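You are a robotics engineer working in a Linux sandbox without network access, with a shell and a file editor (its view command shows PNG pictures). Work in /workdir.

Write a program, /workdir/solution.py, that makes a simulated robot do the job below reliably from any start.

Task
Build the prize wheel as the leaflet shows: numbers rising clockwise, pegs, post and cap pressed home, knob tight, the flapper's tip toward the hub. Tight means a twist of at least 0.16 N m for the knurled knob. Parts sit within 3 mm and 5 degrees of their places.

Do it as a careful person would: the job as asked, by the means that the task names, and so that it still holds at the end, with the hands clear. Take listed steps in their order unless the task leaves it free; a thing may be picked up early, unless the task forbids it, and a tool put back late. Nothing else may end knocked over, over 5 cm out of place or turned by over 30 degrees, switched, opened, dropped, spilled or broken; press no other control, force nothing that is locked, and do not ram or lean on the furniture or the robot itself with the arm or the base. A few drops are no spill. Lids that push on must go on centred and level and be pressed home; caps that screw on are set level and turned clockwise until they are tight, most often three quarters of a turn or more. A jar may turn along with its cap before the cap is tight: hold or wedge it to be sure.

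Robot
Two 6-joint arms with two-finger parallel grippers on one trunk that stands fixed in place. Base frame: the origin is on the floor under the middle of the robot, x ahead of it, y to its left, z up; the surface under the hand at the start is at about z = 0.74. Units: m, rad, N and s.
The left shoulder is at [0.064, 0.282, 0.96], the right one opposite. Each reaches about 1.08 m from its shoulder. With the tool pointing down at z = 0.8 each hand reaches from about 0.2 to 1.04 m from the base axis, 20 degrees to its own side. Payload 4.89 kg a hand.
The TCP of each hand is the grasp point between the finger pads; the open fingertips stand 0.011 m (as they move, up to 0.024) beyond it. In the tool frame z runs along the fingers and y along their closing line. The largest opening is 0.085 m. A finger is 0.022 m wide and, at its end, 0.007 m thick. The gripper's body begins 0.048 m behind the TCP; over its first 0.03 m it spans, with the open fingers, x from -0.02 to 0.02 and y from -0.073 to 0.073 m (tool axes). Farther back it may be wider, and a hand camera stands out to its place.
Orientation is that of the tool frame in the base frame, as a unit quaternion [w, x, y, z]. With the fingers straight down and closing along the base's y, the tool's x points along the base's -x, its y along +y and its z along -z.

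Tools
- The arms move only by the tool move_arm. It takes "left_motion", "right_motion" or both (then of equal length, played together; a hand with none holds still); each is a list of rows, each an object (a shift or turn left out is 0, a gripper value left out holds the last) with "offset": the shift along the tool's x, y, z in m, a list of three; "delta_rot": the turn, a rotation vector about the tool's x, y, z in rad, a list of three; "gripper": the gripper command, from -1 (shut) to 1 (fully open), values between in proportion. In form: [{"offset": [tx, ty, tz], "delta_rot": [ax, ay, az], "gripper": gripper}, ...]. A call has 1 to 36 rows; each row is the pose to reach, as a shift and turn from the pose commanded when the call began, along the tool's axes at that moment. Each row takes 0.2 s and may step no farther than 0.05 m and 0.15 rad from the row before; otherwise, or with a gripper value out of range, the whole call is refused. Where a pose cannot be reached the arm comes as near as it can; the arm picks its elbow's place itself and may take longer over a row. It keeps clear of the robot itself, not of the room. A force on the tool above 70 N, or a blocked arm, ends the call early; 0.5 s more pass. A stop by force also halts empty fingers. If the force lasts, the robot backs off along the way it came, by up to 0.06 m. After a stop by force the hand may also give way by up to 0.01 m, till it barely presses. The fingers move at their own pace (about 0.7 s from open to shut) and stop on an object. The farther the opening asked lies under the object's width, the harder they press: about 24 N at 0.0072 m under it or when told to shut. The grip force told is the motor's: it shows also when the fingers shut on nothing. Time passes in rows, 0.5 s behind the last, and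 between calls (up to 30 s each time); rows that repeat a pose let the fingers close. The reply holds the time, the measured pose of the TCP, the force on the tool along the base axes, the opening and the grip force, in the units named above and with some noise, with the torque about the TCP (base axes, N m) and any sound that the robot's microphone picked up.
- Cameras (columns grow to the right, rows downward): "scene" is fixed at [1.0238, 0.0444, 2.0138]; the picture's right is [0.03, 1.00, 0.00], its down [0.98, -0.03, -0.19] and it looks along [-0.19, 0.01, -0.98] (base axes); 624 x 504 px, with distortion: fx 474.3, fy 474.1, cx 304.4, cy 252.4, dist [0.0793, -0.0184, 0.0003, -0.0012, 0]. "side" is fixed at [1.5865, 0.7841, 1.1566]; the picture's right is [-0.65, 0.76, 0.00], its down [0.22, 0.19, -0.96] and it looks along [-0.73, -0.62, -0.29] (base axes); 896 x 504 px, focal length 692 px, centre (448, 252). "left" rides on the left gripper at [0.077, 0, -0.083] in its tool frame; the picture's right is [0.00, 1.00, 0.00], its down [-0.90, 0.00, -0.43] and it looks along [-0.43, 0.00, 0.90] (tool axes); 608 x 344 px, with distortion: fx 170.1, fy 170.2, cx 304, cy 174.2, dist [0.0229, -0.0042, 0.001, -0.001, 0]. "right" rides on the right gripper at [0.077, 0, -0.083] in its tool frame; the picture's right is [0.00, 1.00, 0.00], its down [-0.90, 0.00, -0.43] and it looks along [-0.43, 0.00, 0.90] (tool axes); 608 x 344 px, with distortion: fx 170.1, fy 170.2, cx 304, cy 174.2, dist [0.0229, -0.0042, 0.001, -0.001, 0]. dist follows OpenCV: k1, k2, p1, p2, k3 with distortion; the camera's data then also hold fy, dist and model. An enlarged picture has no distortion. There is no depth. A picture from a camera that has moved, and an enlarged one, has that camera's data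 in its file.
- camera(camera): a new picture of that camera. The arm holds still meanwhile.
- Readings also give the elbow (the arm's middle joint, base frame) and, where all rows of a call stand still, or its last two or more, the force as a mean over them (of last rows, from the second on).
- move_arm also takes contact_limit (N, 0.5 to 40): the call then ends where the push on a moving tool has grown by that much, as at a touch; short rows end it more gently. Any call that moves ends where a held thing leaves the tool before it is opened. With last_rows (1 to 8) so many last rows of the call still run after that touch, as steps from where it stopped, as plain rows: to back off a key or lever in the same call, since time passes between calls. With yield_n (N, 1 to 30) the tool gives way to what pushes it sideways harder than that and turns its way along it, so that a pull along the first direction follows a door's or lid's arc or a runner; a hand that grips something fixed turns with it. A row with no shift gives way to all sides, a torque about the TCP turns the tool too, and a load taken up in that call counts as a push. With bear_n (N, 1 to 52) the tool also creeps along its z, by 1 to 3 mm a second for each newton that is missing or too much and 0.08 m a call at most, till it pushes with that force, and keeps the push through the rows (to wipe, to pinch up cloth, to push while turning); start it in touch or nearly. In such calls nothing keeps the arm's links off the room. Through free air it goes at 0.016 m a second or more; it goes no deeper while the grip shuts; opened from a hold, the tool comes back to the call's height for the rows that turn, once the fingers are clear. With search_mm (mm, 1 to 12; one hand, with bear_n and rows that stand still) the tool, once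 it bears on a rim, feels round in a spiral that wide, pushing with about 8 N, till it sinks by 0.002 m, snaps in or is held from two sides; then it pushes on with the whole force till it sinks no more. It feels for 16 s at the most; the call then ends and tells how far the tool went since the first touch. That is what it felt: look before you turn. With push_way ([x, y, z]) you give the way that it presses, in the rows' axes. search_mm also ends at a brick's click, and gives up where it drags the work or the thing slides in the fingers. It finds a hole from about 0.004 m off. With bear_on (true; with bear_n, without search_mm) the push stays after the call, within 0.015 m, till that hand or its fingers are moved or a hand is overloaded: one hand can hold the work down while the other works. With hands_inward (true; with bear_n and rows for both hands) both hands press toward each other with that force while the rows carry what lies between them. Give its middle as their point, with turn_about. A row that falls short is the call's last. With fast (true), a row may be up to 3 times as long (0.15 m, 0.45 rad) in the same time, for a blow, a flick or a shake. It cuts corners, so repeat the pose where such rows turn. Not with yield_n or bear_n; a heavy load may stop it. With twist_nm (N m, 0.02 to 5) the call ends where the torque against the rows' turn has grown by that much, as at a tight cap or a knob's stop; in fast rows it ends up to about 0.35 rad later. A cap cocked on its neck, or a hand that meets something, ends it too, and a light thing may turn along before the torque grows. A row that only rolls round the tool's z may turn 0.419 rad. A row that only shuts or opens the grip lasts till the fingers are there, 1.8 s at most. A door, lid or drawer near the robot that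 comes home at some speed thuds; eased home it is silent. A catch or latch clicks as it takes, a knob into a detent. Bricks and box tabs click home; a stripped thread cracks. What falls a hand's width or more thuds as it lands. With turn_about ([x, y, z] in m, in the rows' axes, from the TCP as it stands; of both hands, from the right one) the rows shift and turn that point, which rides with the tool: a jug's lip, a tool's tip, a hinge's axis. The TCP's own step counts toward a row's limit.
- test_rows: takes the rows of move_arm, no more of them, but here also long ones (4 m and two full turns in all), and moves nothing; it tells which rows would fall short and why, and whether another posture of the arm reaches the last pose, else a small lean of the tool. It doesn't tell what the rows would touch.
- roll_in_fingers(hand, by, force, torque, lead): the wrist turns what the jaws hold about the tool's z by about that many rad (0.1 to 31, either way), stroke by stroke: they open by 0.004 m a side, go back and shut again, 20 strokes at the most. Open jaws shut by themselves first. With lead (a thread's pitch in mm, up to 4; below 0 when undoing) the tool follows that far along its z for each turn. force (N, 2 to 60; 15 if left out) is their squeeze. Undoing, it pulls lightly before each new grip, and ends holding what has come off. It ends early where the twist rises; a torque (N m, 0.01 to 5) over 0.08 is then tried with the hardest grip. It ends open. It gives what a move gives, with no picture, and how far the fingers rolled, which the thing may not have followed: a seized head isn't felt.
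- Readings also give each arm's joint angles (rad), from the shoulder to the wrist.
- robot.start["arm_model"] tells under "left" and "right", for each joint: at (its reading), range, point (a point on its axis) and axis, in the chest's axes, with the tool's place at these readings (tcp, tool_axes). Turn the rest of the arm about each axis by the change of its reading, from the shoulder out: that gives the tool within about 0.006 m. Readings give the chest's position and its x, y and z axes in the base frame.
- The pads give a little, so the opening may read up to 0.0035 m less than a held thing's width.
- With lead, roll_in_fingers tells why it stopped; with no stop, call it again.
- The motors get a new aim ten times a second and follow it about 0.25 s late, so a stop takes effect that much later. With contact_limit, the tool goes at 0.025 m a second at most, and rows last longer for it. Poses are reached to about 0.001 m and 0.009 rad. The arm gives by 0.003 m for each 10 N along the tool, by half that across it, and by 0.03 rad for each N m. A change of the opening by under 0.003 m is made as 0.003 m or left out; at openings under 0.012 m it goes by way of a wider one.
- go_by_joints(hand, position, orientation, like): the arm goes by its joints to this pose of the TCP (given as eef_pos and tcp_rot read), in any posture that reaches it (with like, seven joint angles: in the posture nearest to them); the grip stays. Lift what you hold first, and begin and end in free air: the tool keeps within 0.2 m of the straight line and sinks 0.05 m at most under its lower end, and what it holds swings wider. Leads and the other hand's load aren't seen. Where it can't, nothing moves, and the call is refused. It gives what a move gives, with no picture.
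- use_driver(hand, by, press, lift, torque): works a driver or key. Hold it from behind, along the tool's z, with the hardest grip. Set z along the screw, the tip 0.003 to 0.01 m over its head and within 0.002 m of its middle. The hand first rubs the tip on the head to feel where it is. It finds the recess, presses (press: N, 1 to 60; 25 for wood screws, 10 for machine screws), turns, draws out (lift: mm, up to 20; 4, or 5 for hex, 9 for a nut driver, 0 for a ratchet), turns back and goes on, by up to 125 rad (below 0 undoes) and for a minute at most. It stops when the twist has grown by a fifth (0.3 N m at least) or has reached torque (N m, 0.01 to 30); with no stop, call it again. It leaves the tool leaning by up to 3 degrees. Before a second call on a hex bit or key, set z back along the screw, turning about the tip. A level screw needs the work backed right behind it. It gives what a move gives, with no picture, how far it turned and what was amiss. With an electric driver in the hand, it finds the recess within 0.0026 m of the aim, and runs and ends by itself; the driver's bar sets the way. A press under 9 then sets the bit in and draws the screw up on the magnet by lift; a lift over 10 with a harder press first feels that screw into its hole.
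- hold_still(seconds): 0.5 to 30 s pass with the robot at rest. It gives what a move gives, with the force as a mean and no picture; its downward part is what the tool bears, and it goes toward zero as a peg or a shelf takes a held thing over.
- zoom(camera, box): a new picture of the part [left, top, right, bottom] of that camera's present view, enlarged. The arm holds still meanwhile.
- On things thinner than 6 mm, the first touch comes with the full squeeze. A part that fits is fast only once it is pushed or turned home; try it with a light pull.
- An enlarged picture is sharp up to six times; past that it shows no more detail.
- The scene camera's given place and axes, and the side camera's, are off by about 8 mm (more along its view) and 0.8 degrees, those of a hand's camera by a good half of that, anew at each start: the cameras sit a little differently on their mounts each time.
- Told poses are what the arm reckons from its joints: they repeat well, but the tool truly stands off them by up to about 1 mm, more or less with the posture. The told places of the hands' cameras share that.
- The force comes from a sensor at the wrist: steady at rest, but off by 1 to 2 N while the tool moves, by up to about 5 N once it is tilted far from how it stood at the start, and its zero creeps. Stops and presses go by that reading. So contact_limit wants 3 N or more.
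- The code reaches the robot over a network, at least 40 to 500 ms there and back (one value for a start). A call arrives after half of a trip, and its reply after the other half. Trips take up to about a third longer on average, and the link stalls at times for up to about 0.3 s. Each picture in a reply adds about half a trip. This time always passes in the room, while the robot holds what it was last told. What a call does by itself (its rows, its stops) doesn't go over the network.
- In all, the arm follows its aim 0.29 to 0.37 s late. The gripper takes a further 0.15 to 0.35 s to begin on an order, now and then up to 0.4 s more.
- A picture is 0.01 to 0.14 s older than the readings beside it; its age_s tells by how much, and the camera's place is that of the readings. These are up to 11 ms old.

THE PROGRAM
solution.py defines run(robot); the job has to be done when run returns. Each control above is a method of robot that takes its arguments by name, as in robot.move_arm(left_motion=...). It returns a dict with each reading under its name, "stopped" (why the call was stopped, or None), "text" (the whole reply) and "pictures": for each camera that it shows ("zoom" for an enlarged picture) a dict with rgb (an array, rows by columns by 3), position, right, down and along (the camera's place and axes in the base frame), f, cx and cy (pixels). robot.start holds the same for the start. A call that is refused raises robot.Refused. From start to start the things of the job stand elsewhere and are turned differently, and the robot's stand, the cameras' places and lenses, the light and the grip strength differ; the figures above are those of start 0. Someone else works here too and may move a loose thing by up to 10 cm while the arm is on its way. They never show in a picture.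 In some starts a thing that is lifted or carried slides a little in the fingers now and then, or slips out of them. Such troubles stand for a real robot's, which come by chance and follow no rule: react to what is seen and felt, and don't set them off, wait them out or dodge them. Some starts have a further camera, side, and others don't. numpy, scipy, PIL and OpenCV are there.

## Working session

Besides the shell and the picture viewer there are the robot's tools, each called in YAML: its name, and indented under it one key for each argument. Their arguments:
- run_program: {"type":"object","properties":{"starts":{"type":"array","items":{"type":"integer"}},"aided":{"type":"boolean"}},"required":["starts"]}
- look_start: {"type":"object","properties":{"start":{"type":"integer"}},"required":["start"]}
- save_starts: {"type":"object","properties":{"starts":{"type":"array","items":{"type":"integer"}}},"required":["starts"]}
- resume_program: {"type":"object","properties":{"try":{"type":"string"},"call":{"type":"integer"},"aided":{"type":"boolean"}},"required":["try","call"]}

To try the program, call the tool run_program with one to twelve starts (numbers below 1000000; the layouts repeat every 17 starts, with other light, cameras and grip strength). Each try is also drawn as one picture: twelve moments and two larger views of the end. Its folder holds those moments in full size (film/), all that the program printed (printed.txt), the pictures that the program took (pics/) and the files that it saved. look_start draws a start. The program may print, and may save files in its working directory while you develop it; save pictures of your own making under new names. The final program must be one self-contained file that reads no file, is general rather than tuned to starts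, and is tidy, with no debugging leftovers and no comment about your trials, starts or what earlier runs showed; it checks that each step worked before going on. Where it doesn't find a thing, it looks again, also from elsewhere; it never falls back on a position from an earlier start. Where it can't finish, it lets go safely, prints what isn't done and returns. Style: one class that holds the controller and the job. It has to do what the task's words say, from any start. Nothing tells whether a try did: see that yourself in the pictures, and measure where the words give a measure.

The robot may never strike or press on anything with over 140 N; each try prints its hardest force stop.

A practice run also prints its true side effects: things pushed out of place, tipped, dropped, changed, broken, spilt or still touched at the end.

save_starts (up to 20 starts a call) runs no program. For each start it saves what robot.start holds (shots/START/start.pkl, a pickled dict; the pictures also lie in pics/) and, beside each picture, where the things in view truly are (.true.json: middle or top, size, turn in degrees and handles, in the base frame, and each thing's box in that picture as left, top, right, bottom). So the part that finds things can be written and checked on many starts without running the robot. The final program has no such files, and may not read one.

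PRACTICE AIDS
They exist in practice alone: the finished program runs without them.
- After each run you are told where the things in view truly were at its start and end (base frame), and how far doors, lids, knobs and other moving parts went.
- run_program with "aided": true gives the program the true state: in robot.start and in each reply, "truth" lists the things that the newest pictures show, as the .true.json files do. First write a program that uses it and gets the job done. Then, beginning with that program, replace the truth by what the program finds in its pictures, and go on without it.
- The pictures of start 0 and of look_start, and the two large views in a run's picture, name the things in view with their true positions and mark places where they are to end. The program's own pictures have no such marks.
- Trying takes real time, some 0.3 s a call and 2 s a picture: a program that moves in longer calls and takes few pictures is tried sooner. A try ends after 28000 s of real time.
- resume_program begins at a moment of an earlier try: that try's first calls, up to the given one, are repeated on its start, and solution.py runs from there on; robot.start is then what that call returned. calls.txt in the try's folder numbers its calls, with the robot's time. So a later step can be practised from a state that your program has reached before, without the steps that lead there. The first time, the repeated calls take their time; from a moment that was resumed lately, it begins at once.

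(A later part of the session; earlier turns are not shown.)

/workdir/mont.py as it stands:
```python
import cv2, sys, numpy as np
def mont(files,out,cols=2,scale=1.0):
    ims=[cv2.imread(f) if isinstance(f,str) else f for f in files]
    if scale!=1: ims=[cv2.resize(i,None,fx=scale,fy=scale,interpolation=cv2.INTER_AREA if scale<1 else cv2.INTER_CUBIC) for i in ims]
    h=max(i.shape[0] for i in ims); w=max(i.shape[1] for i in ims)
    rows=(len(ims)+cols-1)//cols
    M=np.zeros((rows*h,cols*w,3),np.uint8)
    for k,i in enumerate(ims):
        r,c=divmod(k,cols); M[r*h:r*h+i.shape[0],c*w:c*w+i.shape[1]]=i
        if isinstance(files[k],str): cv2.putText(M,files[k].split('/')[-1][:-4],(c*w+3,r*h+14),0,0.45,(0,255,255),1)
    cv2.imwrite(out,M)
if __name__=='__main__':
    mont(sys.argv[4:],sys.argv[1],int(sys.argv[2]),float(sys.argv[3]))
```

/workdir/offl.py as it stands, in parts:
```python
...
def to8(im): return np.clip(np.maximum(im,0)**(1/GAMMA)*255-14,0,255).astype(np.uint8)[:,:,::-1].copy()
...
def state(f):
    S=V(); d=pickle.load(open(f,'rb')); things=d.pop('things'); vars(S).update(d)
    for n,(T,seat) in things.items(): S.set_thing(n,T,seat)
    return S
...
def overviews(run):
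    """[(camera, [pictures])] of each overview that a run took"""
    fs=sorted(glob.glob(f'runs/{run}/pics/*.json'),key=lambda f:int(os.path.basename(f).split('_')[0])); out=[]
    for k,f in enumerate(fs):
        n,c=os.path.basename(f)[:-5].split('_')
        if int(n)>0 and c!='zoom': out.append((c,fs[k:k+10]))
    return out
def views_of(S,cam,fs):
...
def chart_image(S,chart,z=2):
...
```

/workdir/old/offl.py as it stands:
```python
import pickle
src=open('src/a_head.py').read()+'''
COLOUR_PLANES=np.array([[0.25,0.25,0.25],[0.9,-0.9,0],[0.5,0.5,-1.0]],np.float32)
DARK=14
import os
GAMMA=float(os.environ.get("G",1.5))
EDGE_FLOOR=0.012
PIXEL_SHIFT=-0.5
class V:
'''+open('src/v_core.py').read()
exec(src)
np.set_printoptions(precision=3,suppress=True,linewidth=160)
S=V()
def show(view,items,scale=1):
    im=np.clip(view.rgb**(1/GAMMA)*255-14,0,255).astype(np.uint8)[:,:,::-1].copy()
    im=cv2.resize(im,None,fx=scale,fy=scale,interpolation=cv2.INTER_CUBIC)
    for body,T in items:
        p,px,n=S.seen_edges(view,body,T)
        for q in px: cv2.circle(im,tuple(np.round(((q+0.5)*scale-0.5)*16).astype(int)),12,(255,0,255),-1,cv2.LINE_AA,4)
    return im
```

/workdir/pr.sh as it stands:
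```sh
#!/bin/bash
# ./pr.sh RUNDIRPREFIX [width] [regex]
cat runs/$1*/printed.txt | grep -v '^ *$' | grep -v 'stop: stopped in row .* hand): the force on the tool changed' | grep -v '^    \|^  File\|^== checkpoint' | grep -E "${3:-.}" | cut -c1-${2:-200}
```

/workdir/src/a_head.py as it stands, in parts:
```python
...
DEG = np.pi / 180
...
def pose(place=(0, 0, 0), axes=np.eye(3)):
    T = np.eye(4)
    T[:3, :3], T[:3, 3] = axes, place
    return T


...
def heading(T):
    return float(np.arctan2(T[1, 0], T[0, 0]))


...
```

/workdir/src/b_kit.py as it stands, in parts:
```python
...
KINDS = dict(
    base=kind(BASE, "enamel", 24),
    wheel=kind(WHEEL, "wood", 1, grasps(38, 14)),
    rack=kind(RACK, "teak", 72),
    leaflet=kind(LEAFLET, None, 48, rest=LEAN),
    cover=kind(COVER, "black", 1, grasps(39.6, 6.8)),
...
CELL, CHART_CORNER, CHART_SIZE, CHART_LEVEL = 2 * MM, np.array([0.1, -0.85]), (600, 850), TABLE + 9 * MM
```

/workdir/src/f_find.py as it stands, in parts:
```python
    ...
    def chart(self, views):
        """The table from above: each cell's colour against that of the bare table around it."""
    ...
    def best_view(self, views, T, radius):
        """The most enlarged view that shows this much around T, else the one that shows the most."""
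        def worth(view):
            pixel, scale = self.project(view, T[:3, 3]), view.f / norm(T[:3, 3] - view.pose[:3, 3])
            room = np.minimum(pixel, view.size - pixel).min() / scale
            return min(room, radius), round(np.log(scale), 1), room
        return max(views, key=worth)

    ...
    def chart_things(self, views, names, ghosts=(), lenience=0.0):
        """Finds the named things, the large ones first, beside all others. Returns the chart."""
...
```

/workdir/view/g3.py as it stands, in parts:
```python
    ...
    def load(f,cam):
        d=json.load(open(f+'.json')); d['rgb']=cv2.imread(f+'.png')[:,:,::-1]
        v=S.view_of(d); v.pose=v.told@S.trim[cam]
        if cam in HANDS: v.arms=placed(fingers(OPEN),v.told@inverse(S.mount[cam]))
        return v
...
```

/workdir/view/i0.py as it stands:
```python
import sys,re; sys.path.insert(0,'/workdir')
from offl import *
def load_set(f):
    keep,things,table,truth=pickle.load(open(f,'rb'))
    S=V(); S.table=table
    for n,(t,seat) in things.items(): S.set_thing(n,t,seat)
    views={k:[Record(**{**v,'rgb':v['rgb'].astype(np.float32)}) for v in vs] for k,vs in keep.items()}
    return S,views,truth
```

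run_program:
  starts: [170,171,173,174,175,176,177,179]

```text
start 170: the program ran to its end; ended at 1126 s after 638 calls; force stops 0; side effects: none; picture: runs/039_start170/film.png
truly, at the start (base frame, m): thrust bearing middle [0.986, 0.152, 0.745], turned -78.0 degrees; wooden wheel middle [0.892, -0.356, 0.752], turned -171.0 degrees; red segment middle [0.587, 0.289, 0.746], turned -137.0 degrees; yellow segment middle [0.529, 0.459, 0.746], turned -18.0 degrees; green segment middle [0.694, 0.461, 0.746], turned -76.0 degrees; white segment middle [0.73, 0.288, 0.746], turned 101.0 degrees; blue segment middle [0.933, 0.394, 0.746], turned 153.0 degrees; orange segment middle [0.903, 0.281, 0.746], turned -147.0 degrees; hub cover middle [0.48, -0.439, 0.748], turned 178.0 degrees; red flapper middle [0.706, 0.197, 0.745], turned 40.0 degrees; brass peg middle [0.805, -0.167, 0.745], turned 94.0 degrees; brass peg middle [0.597, -0.317, 0.745], turned -128.0 degrees; brass peg middle [0.566, 0.095, 0.745], turned 177.0 degrees; brass peg middle [0.668, -0.164, 0.745], turned -170.0 degrees; brass peg middle [0.622, -0.095, 0.745], turned -81.0 degrees; brass peg middle [0.606, -0.248, 0.745], turned 66.0 degrees
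truly, at the end (base frame, m): thrust bearing middle [0.741, -0.04, 0.767], turned -105.0 degrees; wooden wheel middle [0.74, -0.04, 0.784], turned 91.0 degrees; red segment middle [0.804, -0.075, 0.79], turned 61.0 degrees; yellow segment middle [0.742, -0.113, 0.79], turned 1.0 degrees; green segment middle [0.679, -0.077, 0.79], turned -59.0 degrees; white segment middle [0.678, -0.006, 0.79], turned -119.0 degrees; blue segment middle [0.739, 0.031, 0.79], turned -179.0 degrees; orange segment middle [0.803, -0.004, 0.79], turned 121.0 degrees; hub cover middle [0.74, -0.04, 0.804], turned -151.0 degrees; red flapper middle [0.74, 0.087, 0.801], turned 90.0 degrees; brass peg middle [0.793, 0.055, 0.792], turned 83.0 degrees; brass peg middle [0.684, 0.053, 0.792], turned 121.0 degrees; brass peg middle [0.688, -0.136, 0.792], turned 154.0 degrees; brass peg middle [0.796, -0.134, 0.792], turned -43.0 degrees; brass peg middle [0.849, -0.039, 0.792], turned -43.0 degrees; brass peg middle [0.631, -0.042, 0.792], turned 93.0 degrees
sked; the commanded pose now li
[626] heard snap cap
[626 1112s] touched cap [0.53 0.03 0.23 8.19 0.97 1.35] [ 0.5 -0.2  0.1]
[628 1115s] pressed cap 12 True [ 0.73 -0.07 -0.27  7.94 -1.01  1.35] [-2.5  0.8 10.5]
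[633 1120s] locate wheel 0.8906 (740.1 -40.9 30.9 h1.3 t0.0) v169
[634 1120s] inspect cap 1 (739.5 102.2 66.8 h90.4 t0.9) v170 [ 0.47 -0.75  0.72 14.63 -7.76  0.  ]
[636 1122s] locate wheel 0.9 (739.8 -40.2 30.9 h1.2 t0.0) v171
[637 1122s] inspect flapper 0.9647 (739.6 102.4 56.0 h-89.9 t0.0) v172 [-0.59  0.84 -0.06  0.    0.   -7.82]
The prize wheel is built.
real 1590 s, 638 calls

start 171: the program ran to its end; ended at 1132 s after 843 calls; force stops 0; side effects: none; picture: runs/039_start171/film.png
truly, at the start (base frame, m): thrust bearing middle [0.416, -0.331, 0.745], turned -111.0 degrees; wooden wheel middle [0.553, 0.374, 0.752], turned 71.0 degrees; red segment middle [0.54, -0.505, 0.746], turned -9.0 degrees; yellow segment middle [0.701, -0.556, 0.746], turned 90.0 degrees; green segment middle [0.725, -0.283, 0.746], turned 172.0 degrees; white segment middle [0.532, -0.267, 0.746], turned -104.0 degrees; blue segment middle [0.767, -0.437, 0.746], turned -172.0 degrees; orange segment middle [0.385, -0.014, 0.746], turned 103.0 degrees; hub cover middle [0.866, 0.307, 0.748], turned 25.0 degrees; red flapper middle [0.746, -0.157, 0.745], turned -77.0 degrees; brass peg middle [0.805, -0.071, 0.745], turned -124.0 degrees; brass peg middle [0.691, 0.109, 0.745], turned 161.0 degrees; brass peg middle [0.537, 0.127, 0.745], turned -147.0 degrees; brass peg middle [0.635, -0.22, 0.745], turned -87.0 degrees; brass peg middle [0.469, -0.14, 0.745], turned 80.0 degrees; brass peg middle [0.817, -0.291, 0.745], turned 50.0 degrees
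truly, at the end (base frame, m): thrust bearing middle [0.611, -0.01, 0.767], turned -113.0 degrees; wooden wheel middle [0.61, -0.01, 0.784], turned -87.0 degrees; red segment middle [0.546, 0.023, 0.79], turned -118.0 degrees; yellow segment middle [0.607, 0.061, 0.79], turned -177.0 degrees; green segment middle [0.67, 0.029, 0.79], turned 123.0 degrees; white segment middle [0.674, -0.043, 0.79], turned 63.0 degrees; blue segment middle [0.615, -0.082, 0.79], turned 3.0 degrees; orange segment middle [0.55, -0.049, 0.79], turned -58.0 degrees; hub cover middle [0.611, -0.011, 0.804], turned -7.0 degrees; red flapper middle [0.746, -0.157, 0.745], turned -77.0 degrees; brass peg middle [0.551, 0.082, 0.792], turned 50.0 degrees; brass peg middle [0.56, -0.107, 0.792], turned 173.0 degrees; brass peg middle [0.669, -0.101, 0.792], turned 171.0 degrees; brass peg middle [0.66, 0.087, 0.792], turned 81.0 degrees; brass peg middle [0.501, -0.015, 0.792], turned -147.0 degrees; brass peg middle [0.719, -0.004, 0.792], turned 60.0 degrees
9 1048s] seek ['rack'] left
== checkpoint 799 real 1706
Setback: no hand can take the post.
[800 1048s] work wheel 0.9228 (610.9 -8.2 31.7 h-177.6 t0.0)
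[801 1048s] locate leaflet 0.9995 (838.0 -28.8 0.2 h-179.9 t61.0) v161
[811 1048s] seek ['rack'] left
== checkpoint 821 real 1733
Setback: no hand can take the post.
[822 1048s] work wheel 0.9188 (610.9 -8.2 31.7 h-177.6 t0.0)
[823 1048s] locate leaflet 0.9994 (838.0 -28.7 0.2 h-179.9 t61.0) v162
[833 1048s] seek ['rack'] left
== checkpoint 843 real 1761
Setback: no hand can take the post.
Not done: post, flapper, cap.
real 1761 s, 843 calls

start 173: the program ran to its end; ended at 1504 s after 768 calls; force stops 0; side effects: none; picture: runs/039_start173/film.png
truly, at the start (base frame, m): thrust bearing middle [0.604, 0.272, 0.745], turned 124.0 degrees; wooden wheel middle [0.815, -0.356, 0.752], turned 45.0 degrees; red segment middle [0.695, 0.282, 0.746], turned 70.0 degrees; yellow segment middle [0.545, 0.463, 0.746], turned -15.0 degrees; green segment middle [0.889, 0.33, 0.746], turned -174.0 degrees; white segment middle [0.438, 0.269, 0.746], turned 66.0 degrees; blue segment middle [0.767, 0.446, 0.746], turned -41.0 degrees; orange segment middle [0.904, 0.123, 0.746], turned 104.0 degrees; hub cover middle [0.504, -0.427, 0.748], turned 161.0 degrees; red flapper middle [0.67, 0.424, 0.745], turned -178.0 degrees; brass peg middle [0.593, -0.328, 0.745], turned -154.0 degrees; brass peg middle [0.494, -0.079, 0.745], turned 46.0 degrees; brass peg middle [0.492, -0.101, 0.745], turned -161.0 degrees; brass peg middle [0.531, -0.312, 0.745], turned -33.0 degrees; brass peg middle [0.622, 0.164, 0.745], turned -46.0 degrees; brass peg middle [0.528, 0.077, 0.745], turned 81.0 degrees
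truly, at the end (base frame, m): thrust bearing middle [0.691, -0.04, 0.767], turned 102.0 degrees; wooden wheel middle [0.69, -0.04, 0.784], turned 149.0 degrees; red segment middle [0.754, -0.077, 0.79], turned 59.0 degrees; yellow segment middle [0.689, -0.112, 0.79], turned -1.0 degrees; green segment middle [0.628, -0.075, 0.79], turned -61.0 degrees; white segment middle [0.628, -0.004, 0.79], turned -120.0 degrees; blue segment middle [0.691, 0.031, 0.79], turned 179.0 degrees; orange segment middle [0.753, -0.006, 0.79], turned 120.0 degrees; hub cover middle [0.69, -0.04, 0.804], turned -169.0 degrees; red flapper middle [0.69, 0.087, 0.801], turned 91.0 degrees; brass peg middle [0.635, -0.134, 0.792], turned -29.0 degrees; brass peg middle [0.746, 0.053, 0.792], turned 20.0 degrees; brass peg middle [0.637, 0.055, 0.792], turned -168.0 degrees; brass peg middle [0.799, -0.042, 0.792], turned -47.0 degrees; brass peg middle [0.581, -0.039, 0.792], turned -151.0 degrees; brass peg middle [0.744, -0.136, 0.793], turned -18.0 degrees
he commanded pose now l
[757 1484s] touched cap [ 0.01 -0.75  2.57  0.    0.    0.52] [-0.1  0.   2. ]
[759] heard snap cap
[759 1488s] pressed cap 12 True [-0.39 -0.55  1.17  0.    0.    0.52] [-2.1 -1.7 10.1]
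[763 1493s] locate wheel 1 (690.5 -40.8 31.2 h179.1 t0.0) v183
[764 1493s] inspect cap 1 (690.6 101.5 66.7 h89.7 t0.7) v184 [ 0.33  0.3   0.5   8.16  8.7  -0.  ]
[766 1497s] locate wheel 0.9935 (690.3 -41.1 31.0 h179.3 t0.0) v185
[767 1497s] inspect flapper 0.9398 (690.1 101.0 56.2 h-89.3 t0.0) v186 [ 0.15 -0.84 -0.01  0.    0.   12.55]
The prize wheel is built.
real 2103 s, 768 calls

start 174: the program ran to its end; ended at 1167 s after 639 calls; force stops 0; side effects: none; picture: runs/039_start174/film.png
truly, at the start (base frame, m): thrust bearing middle [0.838, 0.269, 0.745], turned 108.0 degrees; wooden wheel middle [0.964, -0.426, 0.752], turned -37.0 degrees; red segment middle [0.999, 0.02, 0.746], turned 147.0 degrees; yellow segment middle [0.733, 0.332, 0.746], turned 89.0 degrees; green segment middle [0.987, 0.363, 0.746], turned 11.0 degrees; white segment middle [0.522, 0.197, 0.746], turned 96.0 degrees; blue segment middle [0.538, 0.331, 0.746], turned 1.0 degrees; orange segment middle [0.694, 0.094, 0.746], turned 75.0 degrees; hub cover middle [0.707, -0.469, 0.748], turned 95.0 degrees; red flapper middle [0.604, -0.012, 0.745], turned 180.0 degrees; brass peg middle [0.665, -0.068, 0.745], turned -98.0 degrees; brass peg middle [0.751, -0.353, 0.745], turned -67.0 degrees; brass peg middle [0.914, -0.071, 0.745], turned 105.0 degrees; brass peg middle [0.702, -0.293, 0.745], turned 158.0 degrees; brass peg middle [0.431, -0.411, 0.745], turned 151.0 degrees; brass peg middle [0.83, 0.078, 0.745], turned 52.0 degrees
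truly, at the end (base frame, m): thrust bearing middle [0.79, -0.14, 0.767], turned 60.0 degrees; wooden wheel middle [0.79, -0.14, 0.784], turned -27.0 degrees; red segment middle [0.854, -0.174, 0.79], turned 63.0 degrees; yellow segment middle [0.794, -0.212, 0.79], turned 2.0 degrees; green segment middle [0.73, -0.179, 0.79], turned -57.0 degrees; white segment middle [0.726, -0.107, 0.79], turned -117.0 degrees; blue segment middle [0.787, -0.069, 0.79], turned -177.0 degrees; orange segment middle [0.85, -0.102, 0.79], turned 123.0 degrees; hub cover middle [0.79, -0.14, 0.804], turned 125.0 degrees; red flapper middle [0.79, -0.013, 0.801], turned 90.0 degrees; brass peg middle [0.731, -0.048, 0.792], turned 40.0 degrees; brass peg middle [0.741, -0.237, 0.792], turned -149.0 degrees; brass peg middle [0.681, -0.145, 0.792], turned 31.0 degrees; brass peg middle [0.849, -0.232, 0.792], turned -146.0 degrees; brass peg middle [0.899, -0.135, 0.792], turned 60.0 degrees; brass peg middle [0.84, -0.043, 0.792], turned 105.0 degrees
mmanded pose now li
[628] heard snap cap
[628 1152s] touched cap [-0.49 -0.47  0.33  3.46 -4.48  0.87] [-0.4 -0.4  0.1]
[630 1155s] pressed cap 12 True [-0.39 -0.57 -0.07  1.22 -6.21  0.87] [-3.1  1.8 10.9]
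[634 1159s] locate wheel 0.9309 (791.0 -139.6 30.9 h3.1 t0.0) v167
[635 1159s] inspect cap 0.9815 (790.1 3.2 66.7 h90.4 t0.8) v168 [  0.55   0.12   0.5    9.44 -10.07   0.  ]
[637 1162s] locate wheel 0.886 (790.9 -139.6 31.0 h3.1 t0.0) v169
[638 1162s] inspect flapper 1 (790.3 2.5 56.1 h-90.2 t0.0) v170 [ 0.17  0.14 -0.06  0.    0.   -1.41]
The prize wheel is built.
real 1450 s, 639 calls

start 175: the program ran to its end; ended at 1438 s after 749 calls; force stops 0; side effects: none; picture: runs/039_start175/film.png
truly, at the start (base frame, m): thrust bearing middle [0.85, 0.263, 0.745], turned -99.0 degrees; wooden wheel middle [0.938, -0.329, 0.752], turned 37.0 degrees; red segment middle [0.725, 0.292, 0.746], turned 81.0 degrees; yellow segment middle [0.621, 0.488, 0.746], turned -3.0 degrees; green segment middle [0.739, 0.47, 0.746], turned 27.0 degrees; white segment middle [0.502, 0.32, 0.746], turned -56.0 degrees; blue segment middle [0.603, 0.367, 0.746], turned 96.0 degrees; orange segment middle [0.946, 0.374, 0.746], turned -178.0 degrees; hub cover middle [0.558, -0.486, 0.748], turned -159.0 degrees; red flapper middle [0.916, 0.045, 0.745], turned 127.0 degrees; brass peg middle [0.516, -0.255, 0.745], turned 11.0 degrees; brass peg middle [0.622, -0.347, 0.745], turned 167.0 degrees; brass peg middle [0.884, -0.02, 0.745], turned 70.0 degrees; brass peg middle [0.871, -0.072, 0.745], turned 68.0 degrees; brass peg middle [0.687, -0.17, 0.745], turned 28.0 degrees; brass peg middle [0.903, -0.119, 0.745], turned 44.0 degrees
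truly, at the end (base frame, m): thrust bearing middle [0.74, -0.04, 0.767], turned -117.0 degrees; wooden wheel middle [0.74, -0.04, 0.784], turned 148.0 degrees; red segment middle [0.801, -0.078, 0.79], turned 58.0 degrees; yellow segment middle [0.738, -0.112, 0.79], turned -1.0 degrees; green segment middle [0.676, -0.075, 0.79], turned -61.0 degrees; white segment middle [0.678, -0.002, 0.79], turned -120.0 degrees; blue segment middle [0.741, 0.032, 0.79], turned 178.0 degrees; orange segment middle [0.802, -0.006, 0.79], turned 119.0 degrees; hub cover middle [0.74, -0.04, 0.804], turned -114.0 degrees; red flapper middle [0.74, 0.087, 0.801], turned 90.0 degrees; brass peg middle [0.797, 0.053, 0.792], turned 30.0 degrees; brass peg middle [0.631, -0.037, 0.792], turned -86.0 degrees; brass peg middle [0.792, -0.136, 0.792], turned -123.0 degrees; brass peg middle [0.849, -0.043, 0.792], turned -36.0 degrees; brass peg middle [0.683, -0.133, 0.792], turned -173.0 degrees; brass peg middle [0.688, 0.055, 0.792], turned 175.0 degrees
manded pose now l
[738 1420s] touched cap [ 0.08  0.3   0.74 -2.8   0.37  0.47] [-0.2 -0.1  1.4]
[740] heard snap cap
[740 1423s] pressed cap 12 True [ 0.48 -0.   -0.56 -0.37 -2.8   0.47] [ 0.2 -1.1  7.3]
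[744 1427s] locate wheel 1 (739.2 -39.6 31.5 h178.4 t0.0) v186
[745 1427s] inspect cap 0.9815 (739.8 102.5 66.8 h89.9 t0.2) v187 [-0.08  0.34  0.21  1.06  2.48 -0.  ]
[747 1431s] locate wheel 1 (739.7 -39.5 31.6 h178.4 t0.0) v188
[748 1431s] inspect flapper 0.9348 (740.3 102.8 56.6 h-90.5 t0.0) v189 [ -0.24   0.19   0.04   0.     0.   -35.72]
The prize wheel is built.
real 1975 s, 749 calls

start 176: the program ran to its end; ended at 1541 s after 1695 calls; force stops 0; side effects: none; picture: runs/039_start176/film.png
truly, at the start (base frame, m): thrust bearing middle [0.653, 0.111, 0.745], turned -78.0 degrees; wooden wheel middle [0.82, -0.474, 0.752], turned 84.0 degrees; red segment middle [0.911, 0.077, 0.746], turned 167.0 degrees; yellow segment middle [0.555, 0.198, 0.746], turned -64.0 degrees; green segment middle [0.847, 0.216, 0.746], turned -19.0 degrees; white segment middle [0.686, 0.203, 0.746], turned -17.0 degrees; blue segment middle [1.002, 0.364, 0.746], turned -14.0 degrees; orange segment middle [1.036, 0.174, 0.746], turned 97.0 degrees; hub cover middle [0.595, -0.476, 0.748], turned 112.0 degrees; red flapper middle [0.795, 0.104, 0.745], turned -69.0 degrees; brass peg middle [0.666, -0.08, 0.745], turned 93.0 degrees; brass peg middle [0.704, 0.066, 0.745], turned 81.0 degrees; brass peg middle [0.607, -0.039, 0.745], turned -126.0 degrees; brass peg middle [0.591, 0.047, 0.745], turned 158.0 degrees; brass peg middle [0.741, 0.063, 0.745], turned -80.0 degrees; brass peg middle [0.726, 0.12, 0.745], turned -157.0 degrees
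truly, at the end (base frame, m): thrust bearing middle [0.79, -0.14, 0.767], turned -117.0 degrees; wooden wheel middle [0.79, -0.14, 0.784], turned -3.0 degrees; red segment middle [0.824, -0.205, 0.79], turned 27.0 degrees; yellow segment middle [0.752, -0.2, 0.79], turned -33.0 degrees; green segment middle [0.719, -0.137, 0.79], turned -93.0 degrees; white segment middle [0.758, -0.076, 0.79], turned -153.0 degrees; blue segment middle [0.83, -0.08, 0.79], turned 148.0 degrees; orange segment middle [0.863, -0.144, 0.79], turned 88.0 degrees; hub cover middle [0.595, -0.476, 0.748], turned 112.0 degrees; red flapper middle [0.795, 0.104, 0.745], turned -69.0 degrees; brass peg middle [0.698, -0.081, 0.797], turned 59.0 degrees; brass peg middle [0.888, -0.09, 0.797], turned 74.0 degrees; brass peg middle [0.784, -0.249, 0.797], turned -90.0 degrees; brass peg middle [0.693, -0.19, 0.797], turned 118.0 degrees; brass peg middle [0.796, -0.031, 0.797], turned 46.0 degrees; brass peg middle [0.652, -0.096, 0.745], turned 34.0 degrees
ck: no hand can take the peg 6.
[1617 1491s] work wheel 0.9446 (790.0 -140.3 31.8 h-33.0 t0.0)
[1618 1491s] locate leaflet 0.9858 (560.9 -120.2 0.1 h0.1 t61.0) v140
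[1628 1491s] seek ['post', 'peg 6'] left
[1638 1491s] seek ['post'] right
[1648 1491s] seek ['post'] [0.79 0.06 0.74]
[1659 1507s] seek ['post'] [ 0.59 -0.14  0.74]
[1670 1512s] seek ['post'] [ 0.79 -0.34  0.74]
[1682 1520s] seek ['post'] [ 0.99 -0.14  0.74]
== checkpoint 1694 real 2087
Setback: no hand can take the peg 6.
Not done: peg 1, peg 2, peg 3, peg 4, peg 5, peg 6, cover, knob, post, flapper, cap.
real 2090 s, 1695 calls

start 177: the program ran to its end; ended at 1429 s after 681 calls; force stops 0; side effects: none; picture: runs/039_start177/film.png
truly, at the start (base frame, m): thrust bearing middle [0.666, 0.153, 0.745], turned -102.0 degrees; wooden wheel middle [0.957, -0.355, 0.752], turned 163.0 degrees; red segment middle [0.879, 0.238, 0.746], turned 107.0 degrees; yellow segment middle [1.06, 0.324, 0.746], turned -113.0 degrees; green segment middle [0.88, 0.374, 0.746], turned -176.0 degrees; white segment middle [0.566, 0.213, 0.746], turned 70.0 degrees; blue segment middle [0.706, 0.347, 0.746], turned -32.0 degrees; orange segment middle [1.069, 0.171, 0.746], turned -86.0 degrees; hub cover middle [0.509, -0.391, 0.748], turned 26.0 degrees; red flapper middle [0.606, 0.109, 0.745], turned -100.0 degrees; brass peg middle [0.625, 0.043, 0.745], turned 107.0 degrees; brass peg middle [0.757, -0.34, 0.745], turned 28.0 degrees; brass peg middle [0.952, -0.033, 0.745], turned -34.0 degrees; brass peg middle [0.672, -0.142, 0.745], turned -96.0 degrees; brass peg middle [0.658, -0.335, 0.745], turned -93.0 degrees; brass peg middle [0.699, -0.298, 0.745], turned 88.0 degrees
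truly, at the end (base frame, m): thrust bearing middle [0.791, -0.09, 0.767], turned -162.0 degrees; wooden wheel middle [0.79, -0.091, 0.784], turned 30.0 degrees; red segment middle [0.853, -0.127, 0.79], turned 60.0 degrees; yellow segment middle [0.791, -0.163, 0.79], turned 0.0 degrees; green segment middle [0.728, -0.127, 0.79], turned -60.0 degrees; white segment middle [0.728, -0.055, 0.79], turned -120.0 degrees; blue segment middle [0.79, -0.018, 0.79], turned 180.0 degrees; orange segment middle [0.852, -0.055, 0.79], turned 120.0 degrees; hub cover middle [0.79, -0.09, 0.804], turned 56.0 degrees; red flapper middle [0.79, 0.037, 0.801], turned 90.0 degrees; brass peg middle [0.845, 0.004, 0.792], turned 105.0 degrees; brass peg middle [0.736, 0.004, 0.792], turned 89.0 degrees; brass peg middle [0.844, -0.185, 0.792], turned -9.0 degrees; brass peg middle [0.736, -0.185, 0.792], turned -131.0 degrees; brass peg middle [0.899, -0.091, 0.792], turned -30.0 degrees; brass peg middle [0.681, -0.09, 0.792], turned 133.0 degrees
nded pose now li
[669] heard snap cap
[669 1408s] touched cap [-0.21  0.29  0.68  2.81  0.37 -0.57] [-0.3 -1.4  0.1]
[671 1412s] pressed cap 12 True [ 0.09  0.19 -0.22  3.17 -2.44 -0.57] [-2.4 -0.5 11.1]
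[676 1418s] locate wheel 0.9456 (788.5 -91.1 31.2 h-60.3 t0.0) v178
[677 1418s] inspect cap 0.9444 (789.5 52.1 66.5 h89.8 t0.5) v179 [ 0.78 -0.04  0.43  2.73 -8.98  0.  ]
[679 1422s] locate wheel 0.886 (788.8 -90.9 31.3 h-60.2 t0.0) v180
[680 1422s] inspect flapper 0.9518 (789.5 51.5 56.0 h-90.8 t0.0) v181 [-0.15  0.13 -0.08  0.    0.   -8.3 ]
The prize wheel is built.
real 1858 s, 681 calls

start 179: the program ran to its end; ended at 1276 s after 674 calls; force stops 0; side effects: none; picture: runs/039_start179/film.png
truly, at the start (base frame, m): thrust bearing middle [0.991, -0.019, 0.745], turned -81.0 degrees; wooden wheel middle [0.918, -0.498, 0.752], turned -18.0 degrees; red segment middle [0.826, 0.111, 0.746], turned -89.0 degrees; yellow segment middle [0.668, 0.29, 0.746], turned -16.0 degrees; green segment middle [0.845, 0.319, 0.746], turned 87.0 degrees; white segment middle [1.039, 0.219, 0.746], turned -9.0 degrees; blue segment middle [0.964, 0.07, 0.746], turned -172.0 degrees; orange segment middle [0.933, 0.198, 0.746], turned 106.0 degrees; hub cover middle [0.666, -0.574, 0.748], turned 56.0 degrees; red flapper middle [0.72, 0.162, 0.745], turned -40.0 degrees; brass peg middle [0.738, -0.269, 0.745], turned -112.0 degrees; brass peg middle [0.654, -0.453, 0.745], turned -113.0 degrees; brass peg middle [0.667, -0.371, 0.745], turned 85.0 degrees; brass peg middle [0.593, -0.464, 0.745], turned -94.0 degrees; brass peg middle [1.02, -0.126, 0.745], turned 44.0 degrees; brass peg middle [0.645, -0.238, 0.745], turned 133.0 degrees
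truly, at the end (base frame, m): thrust bearing middle [0.84, -0.14, 0.767], turned -109.0 degrees; wooden wheel middle [0.84, -0.14, 0.784], turned -151.0 degrees; red segment middle [0.902, -0.177, 0.79], turned 59.0 degrees; yellow segment middle [0.838, -0.213, 0.79], turned -1.0 degrees; green segment middle [0.777, -0.175, 0.79], turned -61.0 degrees; white segment middle [0.778, -0.103, 0.79], turned -121.0 degrees; blue segment middle [0.841, -0.069, 0.79], turned 179.0 degrees; orange segment middle [0.902, -0.106, 0.79], turned 119.0 degrees; hub cover middle [0.84, -0.14, 0.804], turned 101.0 degrees; red flapper middle [0.84, -0.013, 0.801], turned 89.0 degrees; brass peg middle [0.787, -0.045, 0.792], turned 91.0 degrees; brass peg middle [0.896, -0.047, 0.792], turned 73.0 degrees; brass peg middle [0.892, -0.236, 0.792], turned -102.0 degrees; brass peg middle [0.731, -0.138, 0.792], turned -148.0 degrees; brass peg middle [0.783, -0.234, 0.792], turned -159.0 degrees; brass peg middle [0.949, -0.143, 0.792], turned 46.0 degrees
ded pose now li
[662 1258s] touched cap [ 0.18 -0.15  1.35 -5.25 -3.52 -2.83] [-0.2 -0.1  1.9]
[664] heard snap cap
[664 1261s] pressed cap 12 True [ 0.48  0.25 -0.05 -4.9  -6.33 -2.83] [-2.4  1.8 12.8]
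[669 1266s] locate wheel 0.9597 (838.2 -140.9 31.2 h-61.6 t0.0) v179
[670 1266s] inspect cap 1 (839.7 2.0 66.6 h89.5 t0.3) v180 [ 0.73  0.04  0.45  1.18 -5.98  0.  ]
[672 1270s] locate wheel 0.9351 (838.2 -140.9 31.0 h-61.6 t0.0) v181
[673 1270s] inspect flapper 0.963 (839.6 1.9 55.9 h-91.8 t0.0) v182 [ -0.68  -0.18  -0.22   0.     0.   -12.92]
The prize wheel is built.
real 1715 s, 674 calls
```

```bash
cd /workdir; for d in runs/039_*; do echo "$(basename $d) [$(grep -E 'Setback|Not done|is built' $d/printed.txt | sed 's/Setback: the //; s/ slipped out of the fingers./ DROP/; s/The prize wheel is built./OK/' | cut -c1-45 | head -12 | tr '\n' ';')]"; done; ./pr.sh 039_start171 170 'seek|Setback|DROP|post|rack' | head -30; echo; ./pr.sh 039_start176 170 'plan|seek|Setback|DROP|laid' | head -50
```

```text
039_start170 [peg 5 doesn't go home.;OK;]
039_start171 [segment 3 DROP;peg 4 isn't where it was.;peg 6 doesn't go home.;Setback: no hand can take the post.;Setback: no hand can take the post.;Setback: no hand can take the post.;Setback: no hand can take the post.;Setback: no hand can take the post.;Setback: no hand can take the post.;Setback: no hand can take the post.;Setback: no hand can take the post.;Setback: no hand can take the post.;]
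039_start173 [peg 2 isn't in its seat.;post isn't to be seen.;flapper DROP;flapper DROP;OK;]
039_start174 [fingers missed the peg 5.;wheel isn't where it was.;OK;]
039_start175 [segment 5 doesn't go into its seat.;segment 5 doesn't go into its seat.;peg 6 DROP;peg 3 doesn't go home.;OK;]
039_start176 [bearing DROP;fingers missed the segment 3.;peg 1 DROP;peg 4 isn't in its seat.;Setback: no hand can take the peg 4.;peg 6 isn't where it was.;Setback: no hand can take the peg 4.;Setback: no hand can take the peg 4.;Setback: no hand can take the peg 4.;Setback: no hand can take the peg 4.;Setback: no hand can take the peg 6.;Setback: no hand can take the peg 6.;]
039_start177 [peg 4 doesn't go home.;post isn't where it was.;OK;]
039_start179 [peg 1 doesn't go home.;OK;]
[44 64s] seek ['rack'] left
[54 64s] seek ['rack'] right
[64 64s] seek ['rack'] [ 0.61 -0.21  0.74]
[151 213s] DROP segment 3 (725.1 -280.7 49.7 h82.3 t0.2)
Setback: the segment 3 slipped out of the fingers.
[165 218s] seek ['rack'] left
[175 218s] seek ['rack'] right
[284 392s] locate rack 0.6445 (776.1 76.5 -0.0 h90.2 t0.0) v055
[286 398s] locate rack 0.8679 (774.4 69.6 -0.1 h90.2 t0.0) v057
Setback: the peg 4 isn't where it was.
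Setback: the peg 6 doesn't go home.
[515 734s] seek ['rack'] left
Setback: no hand can take the post.
[657 1048s] seek ['rack'] left
Setback: no hand can take the post.
[679 1048s] seek ['rack'] left
Setback: no hand can take the post.
[701 1048s] seek ['rack'] left
Setback: no hand can take the post.
[723 1048s] seek ['rack'] left
Setback: no hand can take the post.
[745 1048s] seek ['rack'] left
Setback: no hand can take the post.
[767 1048s] seek ['rack'] left
Setback: no hand can take the post.
[789 1048s] seek ['rack'] left
Setback: no hand can take the post.
[811 1048s] seek ['rack'] left
Setback: no hand can take the post.
[833 1048s] seek ['rack'] left

[43 62s] plan bearing right  tilt 0 w48 cost 0.2 turn 0 
[49 86s] DROP bearing (652.2 111.7 50.2 h30.0 t0.2)
Setback: the bearing slipped out of the fingers.
[63 92s] plan bearing right  tilt 0 w48 cost 0.2 turn 0 
[78 128s] plan wheel right  tilt 0 w38 cost 0.0 turn 0 
[94 153s] plan segment 1 left  tilt -12 w53 cost 0.2 turn 0 
[111 178s] plan segment 2 right  tilt 12 w53 cost 0.4 turn 0 
[130 213s] plan segment 3 left  tilt 0 w53 cost 1.3 turn -120 
[140 232s] plan segment 3 left  tilt 0 w53 cost 0.1 turn 0 
Setback: the fingers missed the segment 3.
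[162 255s] plan segment 3 left  tilt 0 w53 cost 0.2 turn 0 
[177 286s] plan segment 4 left  tilt 0 w53 cost 0.2 turn 0 
[193 308s] plan segment 5 left  tilt -12 w53 cost 1.6 turn 60 
[204 330s] plan segment 5 left  tilt -12 w53 cost 0.5 turn 0 
[221 358s] plan segment 6 left DRAG [-0.14 -0.02] cost 6.1
[244 383s] plan segment 6 left  tilt -12 w53 cost 0.3 turn 0 
[259 412s] plan peg 2 left  tilt 35 w10 cost 0.4 turn 0 
[276 439s] plan peg 5 left  tilt 25 w10 cost 0.9 turn 0 
[291 464s] plan peg 1 right  tilt 20 w36 cost 2.8 turn 0 [ 0.58 -0.63]
[301 491s] laid peg 1 -0.1852
[303 494s] plan peg 1 right  tilt 45 w10 cost 0.3 turn 0 
[309 504s] DROP peg 1 (578.6 -630.0 55.4 h-0.3 t90.0)
Setback: the peg 1 slipped out of the fingers.
[325 512s] plan peg 1 right  tilt 0 w36 cost 3.0 turn 0 [ 0.69 -0.41]
[333 537s] laid peg 1 -0.1909
[335 540s] plan peg 1 right  tilt 35 w10 cost 0.8 turn 0 
[350 563s] plan peg 4 left  tilt 25 w10 cost 2.8 turn -60 
[359 580s] plan peg 4 left  tilt 25 w10 cost 1.7 turn 0 
Setback: the peg 4 isn't in its seat.
[393 620s] seek ['peg 6'] left
[403 620s] plan peg 4 left  tilt 45 w10 cost 0.7 turn 0 
[405 635s] plan peg 3 right  tilt 0 w36 cost 3.0 turn 0 [ 0.72 -0.32]
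[414 658s] laid peg 3 -0.6051
[416 661s] plan peg 3 right  tilt 45 w10 cost 0.5 turn 0 
[432 684s] plan post right  tilt 0 w16 cost 2.5 turn 0 [0.64 0.09]
[441 701s] laid post 12.87
Setback: no hand can take the peg 4.
[457 710s] seek ['post', 'peg 6'] left
[467 710s] seek ['post', 'peg 6'] right
[477 710s] seek ['post', 'peg 6'] [0.79 0.06 0.74]
[488 726s] seek ['post'] [ 0.59 -0.14  0.74]
[499 732s] seek ['post'] [ 0.79 -0.34  0.74]
[510 736s] seek ['post'] [ 0.99 -0.14  0.74]
[522 749s] plan peg 4 right  tilt 45 w10 cost 0.6 turn 0 
[524 756s] plan peg 6 right  tilt -15 w10 cost 2.9 turn 0 [ 0.68 -0.38]
Setback: the peg 6 isn't where it was.
[542 770s] seek ['post', 'peg 6'] left
[552 770s] seek ['post'] right
[562 770s] seek ['post'] [0.79 0.06 0.74]
[573 786s] seek ['post'] [ 0.59 -0.14  0.74]
```

View /workdir/runs/039_start171/film.png

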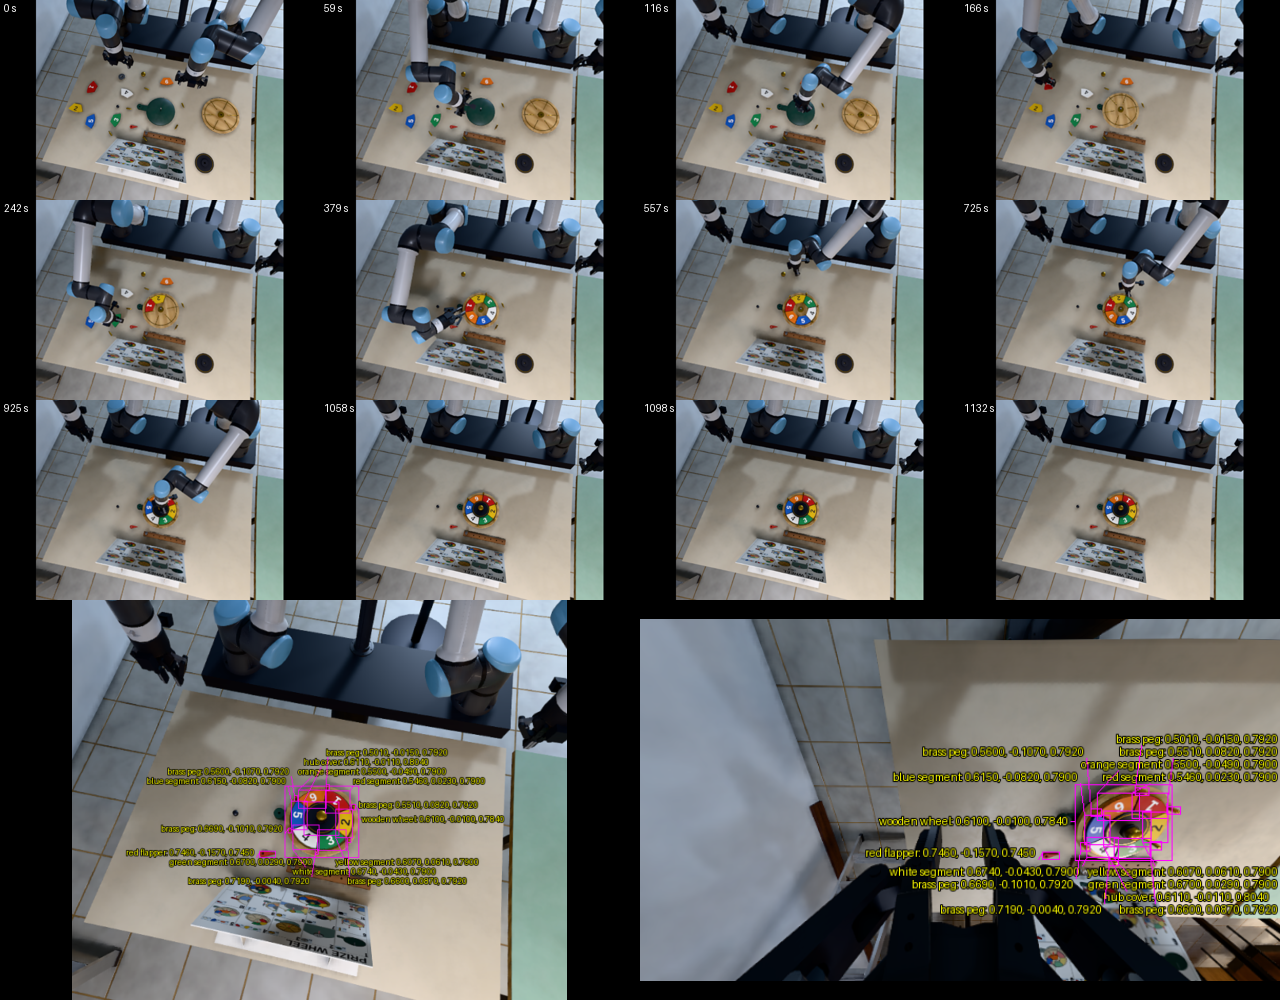

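```bash
cd /workdir && ls runs/039_start171/state* | tr '\n' ' ' | sed 's/runs\/039_start171\///g'; cat > view/r1.py <<'EOF'
from i0 import *
run=sys.argv[1]
for f in sorted(glob.glob(f'runs/{run}/state*.pkl'))[1::3]:
    S=state(f)
    print(f[-8:-4],*['%s(%.3f %.3f %.3f h%.0f)'%(n,*S.things[n].T[:3,3],heading(S.things[n].T)/DEG) for n in ('rack','post','leaflet','cap') if n in S.things])
EOF
python3 view/r1.py 039_start171; python3 - <<'EOF'
import pickle,numpy as np
G=pickle.load(open('/workdir/survey/layout1.pkl','rb'))
for n in ('rack','post','leaflet','base'): print(n,G[n][:3,3],np.degrees(np.arctan2(G[n][1,0],G[n][0,0])))
EOF
ls view/*.py | tr '\n' ' '; ls t_*.py
```

```text
state0001.pkl state0096.pkl state0112.pkl state0128.pkl state0144.pkl state0185.pkl state0200.pkl state0215.pkl state0230.pkl state0246.pkl state0248.pkl state0265.pkl state0280.pkl state0284.pkl state0295.pkl state0311.pkl state0322.pkl state0337.pkl state0354.pkl state0370.pkl state0382.pkl state0399.pkl state0416.pkl state0433.pkl state0448.pkl state0463.pkl state0478.pkl state0525.pkl state0541.pkl state0558.pkl state0575.pkl state0605.pkl state0621.pkl state0643.pkl state0667.pkl state0689.pkl state0711.pkl state0733.pkl state0755.pkl state0777.pkl state0799.pkl state0821.pkl state0843.pkl 0096 rack(0.777 0.113 0.740 h90) post(0.774 -0.065 0.740 h0) leaflet(0.838 -0.029 0.740 h-180) cap(0.638 -0.295 0.740 h0)
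0144 rack(0.777 0.113 0.740 h90) post(0.774 -0.065 0.740 h0) leaflet(0.838 -0.029 0.740 h-180) cap(0.638 -0.295 0.740 h0)
0215 rack(0.779 0.075 0.740 h90) post(0.773 -0.065 0.740 h0) leaflet(0.838 -0.029 0.740 h-180) cap(0.638 -0.295 0.740 h0)
0248 rack(0.779 0.075 0.740 h90) post(0.773 -0.065 0.740 h0) leaflet(0.838 -0.029 0.740 h-180) cap(0.638 -0.295 0.740 h0)
0284 rack(0.776 0.076 0.740 h90) post(0.773 -0.065 0.740 h0) leaflet(0.838 -0.029 0.740 h-180) cap(0.638 -0.295 0.740 h0)
0322 rack(0.774 0.070 0.740 h90) post(0.773 -0.065 0.740 h0) leaflet(0.838 -0.029 0.740 h-180) cap(0.638 -0.295 0.740 h0)
0370 rack(0.777 0.049 0.740 h90) post(0.776 -0.063 0.755 h90) leaflet(0.838 -0.029 0.740 h-180) cap(0.638 -0.295 0.740 h0)
0416 rack(0.777 0.049 0.740 h90) post(0.776 -0.063 0.755 h90) leaflet(0.838 -0.029 0.740 h-180) cap(0.638 -0.295 0.740 h0)
0463 rack(0.777 0.049 0.740 h90) post(0.776 -0.063 0.755 h90) leaflet(0.838 -0.029 0.740 h-180) cap(0.638 -0.295 0.740 h0)
0541 rack(0.777 0.006 0.740 h89) post(0.773 -0.065 0.740 h0) leaflet(0.838 -0.029 0.740 h-180) cap(0.638 -0.295 0.740 h0)
0605 rack(0.777 0.006 0.740 h89) post(0.773 -0.065 0.740 h0) leaflet(0.838 -0.029 0.740 h-180) cap(0.638 -0.295 0.740 h0)
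0667 rack(0.778 0.036 0.740 h89) post(0.773 -0.065 0.740 h0) leaflet(0.838 -0.029 0.740 h-180) cap(0.638 -0.295 0.740 h0)
0733 rack(0.778 0.045 0.740 h89) post(0.773 -0.065 0.740 h0) leaflet(0.838 -0.029 0.740 h-180) cap(0.638 -0.295 0.740 h0)
0799 rack(0.777 0.035 0.740 h89) post(0.773 -0.065 0.740 h0) leaflet(0.838 -0.029 0.740 h-180) cap(0.638 -0.295 0.740 h0)
rack [0.77465871 0.04722869 0.73999598] 89.65399024837542
post [ 0.77505768 -0.06500718  0.75498966] 89.65399024837542
leaflet [ 0.83795151 -0.02987824  0.74009211] 179.92016201614652
base [ 0.61015385 -0.01007261  0.73997496] -90.00502401048841
view/b1.py view/collect.py view/d1.py view/d2.py view/d3.py view/d4.py view/d5.py view/dragdbg.py view/dropper.py view/drops.py view/e1.py view/e2.py view/e3.py view/g1.py view/g10.py view/g11.py view/g2.py view/g3.py view/g4.py view/g5.py view/g6.py view/g7.py view/g8.py view/g9.py view/h1.py view/h2.py view/h3.py view/h4.py view/h5.py view/h6.py view/h7.py view/h8.py view/i0.py view/i1.py view/i2.py view/i3.py view/i4.py view/j1.py view/j10.py view/j11.py view/j2.py view/j3.py view/j4.py view/j5.py view/j6.py view/j7.py view/j8.py view/j9.py view/k1.py view/k2.py view/k3.py view/k4.py view/k5.py view/k6.py view/k7.py view/k8.py view/k9.py view/l1.py view/l2.py view/l3.py view/p1.py view/p2.py view/p3.py view/p4.py view/p5.py view/pinch.py view/r1.py view/s1.py view/s2.py view/s3.py view/s4.py view/t1.py view/t2.py view/t3.py view/x1.py t_find.py
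t_load.py
t_nudge.py
t_plan.py
t_truth.py
t_wheel.py
```

```bash
cd /workdir && cat > view/r2.py <<'EOF'
from i0 import *
run=sys.argv[1]; S=state(sorted(glob.glob(f'runs/{run}/state*.pkl'))[1])
ov=overviews(run); print([(c,os.path.basename(f[0])) for c,f in ov][:8])
cam,fs=ov[int(sys.argv[2])]
vs=views_of(S,cam,fs)
for n in list(S.things):
    if n!='base': del S.things[n]
S.home=set()
ch=S.chart_things(vs,[n for n in KINDS if n!='base'])
for a in S.notes:
    if a[1] in ('rack','post'): print(a[1],'%.2f %.2f'%a[2:4],a[4][:3,3],heading(a[4])/DEG)
im=chart_image(S,ch,3); cv2.imwrite('/tmp/chart.png',im[700:1300,900:1700])
i,j=((np.array([0.775,0.05])-CHART_CORNER)/CELL).astype(int)
print(ch.tones[i-5:i+6:2,j-60:j+61:20].transpose(2,0,1))
T=pose((0.775,0.047,0.74)); v=S.best_view(vs,T,0.13); cv2.imwrite('/tmp/v.png',to8(v.rgb))
EOF
python3 view/r2.py 039_start171 1; python3 mont.py /tmp/m.png 2 1 /tmp/chart.png /tmp/v.png
```

```text
[('scene', '002_scene.json'), ('scene', '042_scene.json'), ('left', '052_left.json'), ('right', '063_right.json'), ('right', '076_right.json'), ('scene', '181_scene.json'), ('left', '191_left.json'), ('right', '202_right.json')]
rack 0.24 0.83 [0.817 0.05  0.74 ] 84.63004426373467
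rack 0.13 0.77 [0.825 0.194 0.74 ] 89.11821599415065
rack 0.13 1.14 [ 0.777 -0.065  0.74 ] 90.08301123833452
post 0.59 1.02 [ 0.433 -0.337  0.74 ] 0.0
post 0.59 1.00 [ 0.415 -0.316  0.74 ] 0.0
post 0.54 0.62 [ 0.409 -0.335  0.74 ] 0.0
post 0.54 0.99 [ 0.429 -0.323  0.74 ] 0.0
post 0.43 0.59 [ 0.421 -0.346  0.74 ] 0.0
post 0.33 0.47 [ 0.4   -0.326  0.74 ] 0.0
post 0.30 1.55 [ 0.774 -0.065  0.74 ] 0.0
post 0.24 1.15 [ 0.638 -0.294  0.74 ] 0.0
[[[-0.587 -0.848 -0.846 -0.928 -0.946 -0.929 -0.83 ]
  [-0.617 -0.783 -0.765 -0.813 -0.875 -0.847 -0.818]
  [-0.684 -0.671 -0.675 -0.721 -1.37  -0.813 -0.742]
  [-0.499 -0.614 -0.628 -0.786 -2.162 -0.89  -0.682]
  [-1.088 -0.613 -0.649 -0.659 -0.677 -0.67  -0.648]
  [-1.046 -0.673 -0.71  -0.692 -0.704 -0.697 -0.666]]

 [[-0.043  0.319  0.323  0.356  0.358  0.353  0.292]
  [-0.071  0.331  0.336  0.334  0.354  0.338  0.309]
  [-0.072  0.318  0.326  0.308  0.413  0.315  0.313]
  [-0.012  0.313  0.315  0.297  0.382  0.308  0.319]
  [ 0.366  0.306  0.326  0.328  0.324  0.338  0.317]
  [ 0.397  0.309  0.343  0.344  0.34   0.344  0.321]]

 [[-0.091  0.286  0.291  0.388  0.441  0.359  0.258]
  [-0.118  0.313  0.308  0.38   0.469  0.385  0.275]
  [-0.139  0.301  0.33   0.337  0.422  0.33   0.286]
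  [-0.11   0.275  0.341  0.303  0.094  0.327  0.302]
  [ 0.408  0.262  0.359  0.364  0.36   0.379  0.31 ]
  [ 0.473  0.273  0.4    0.393  0.402  0.385  0.307]]]
```

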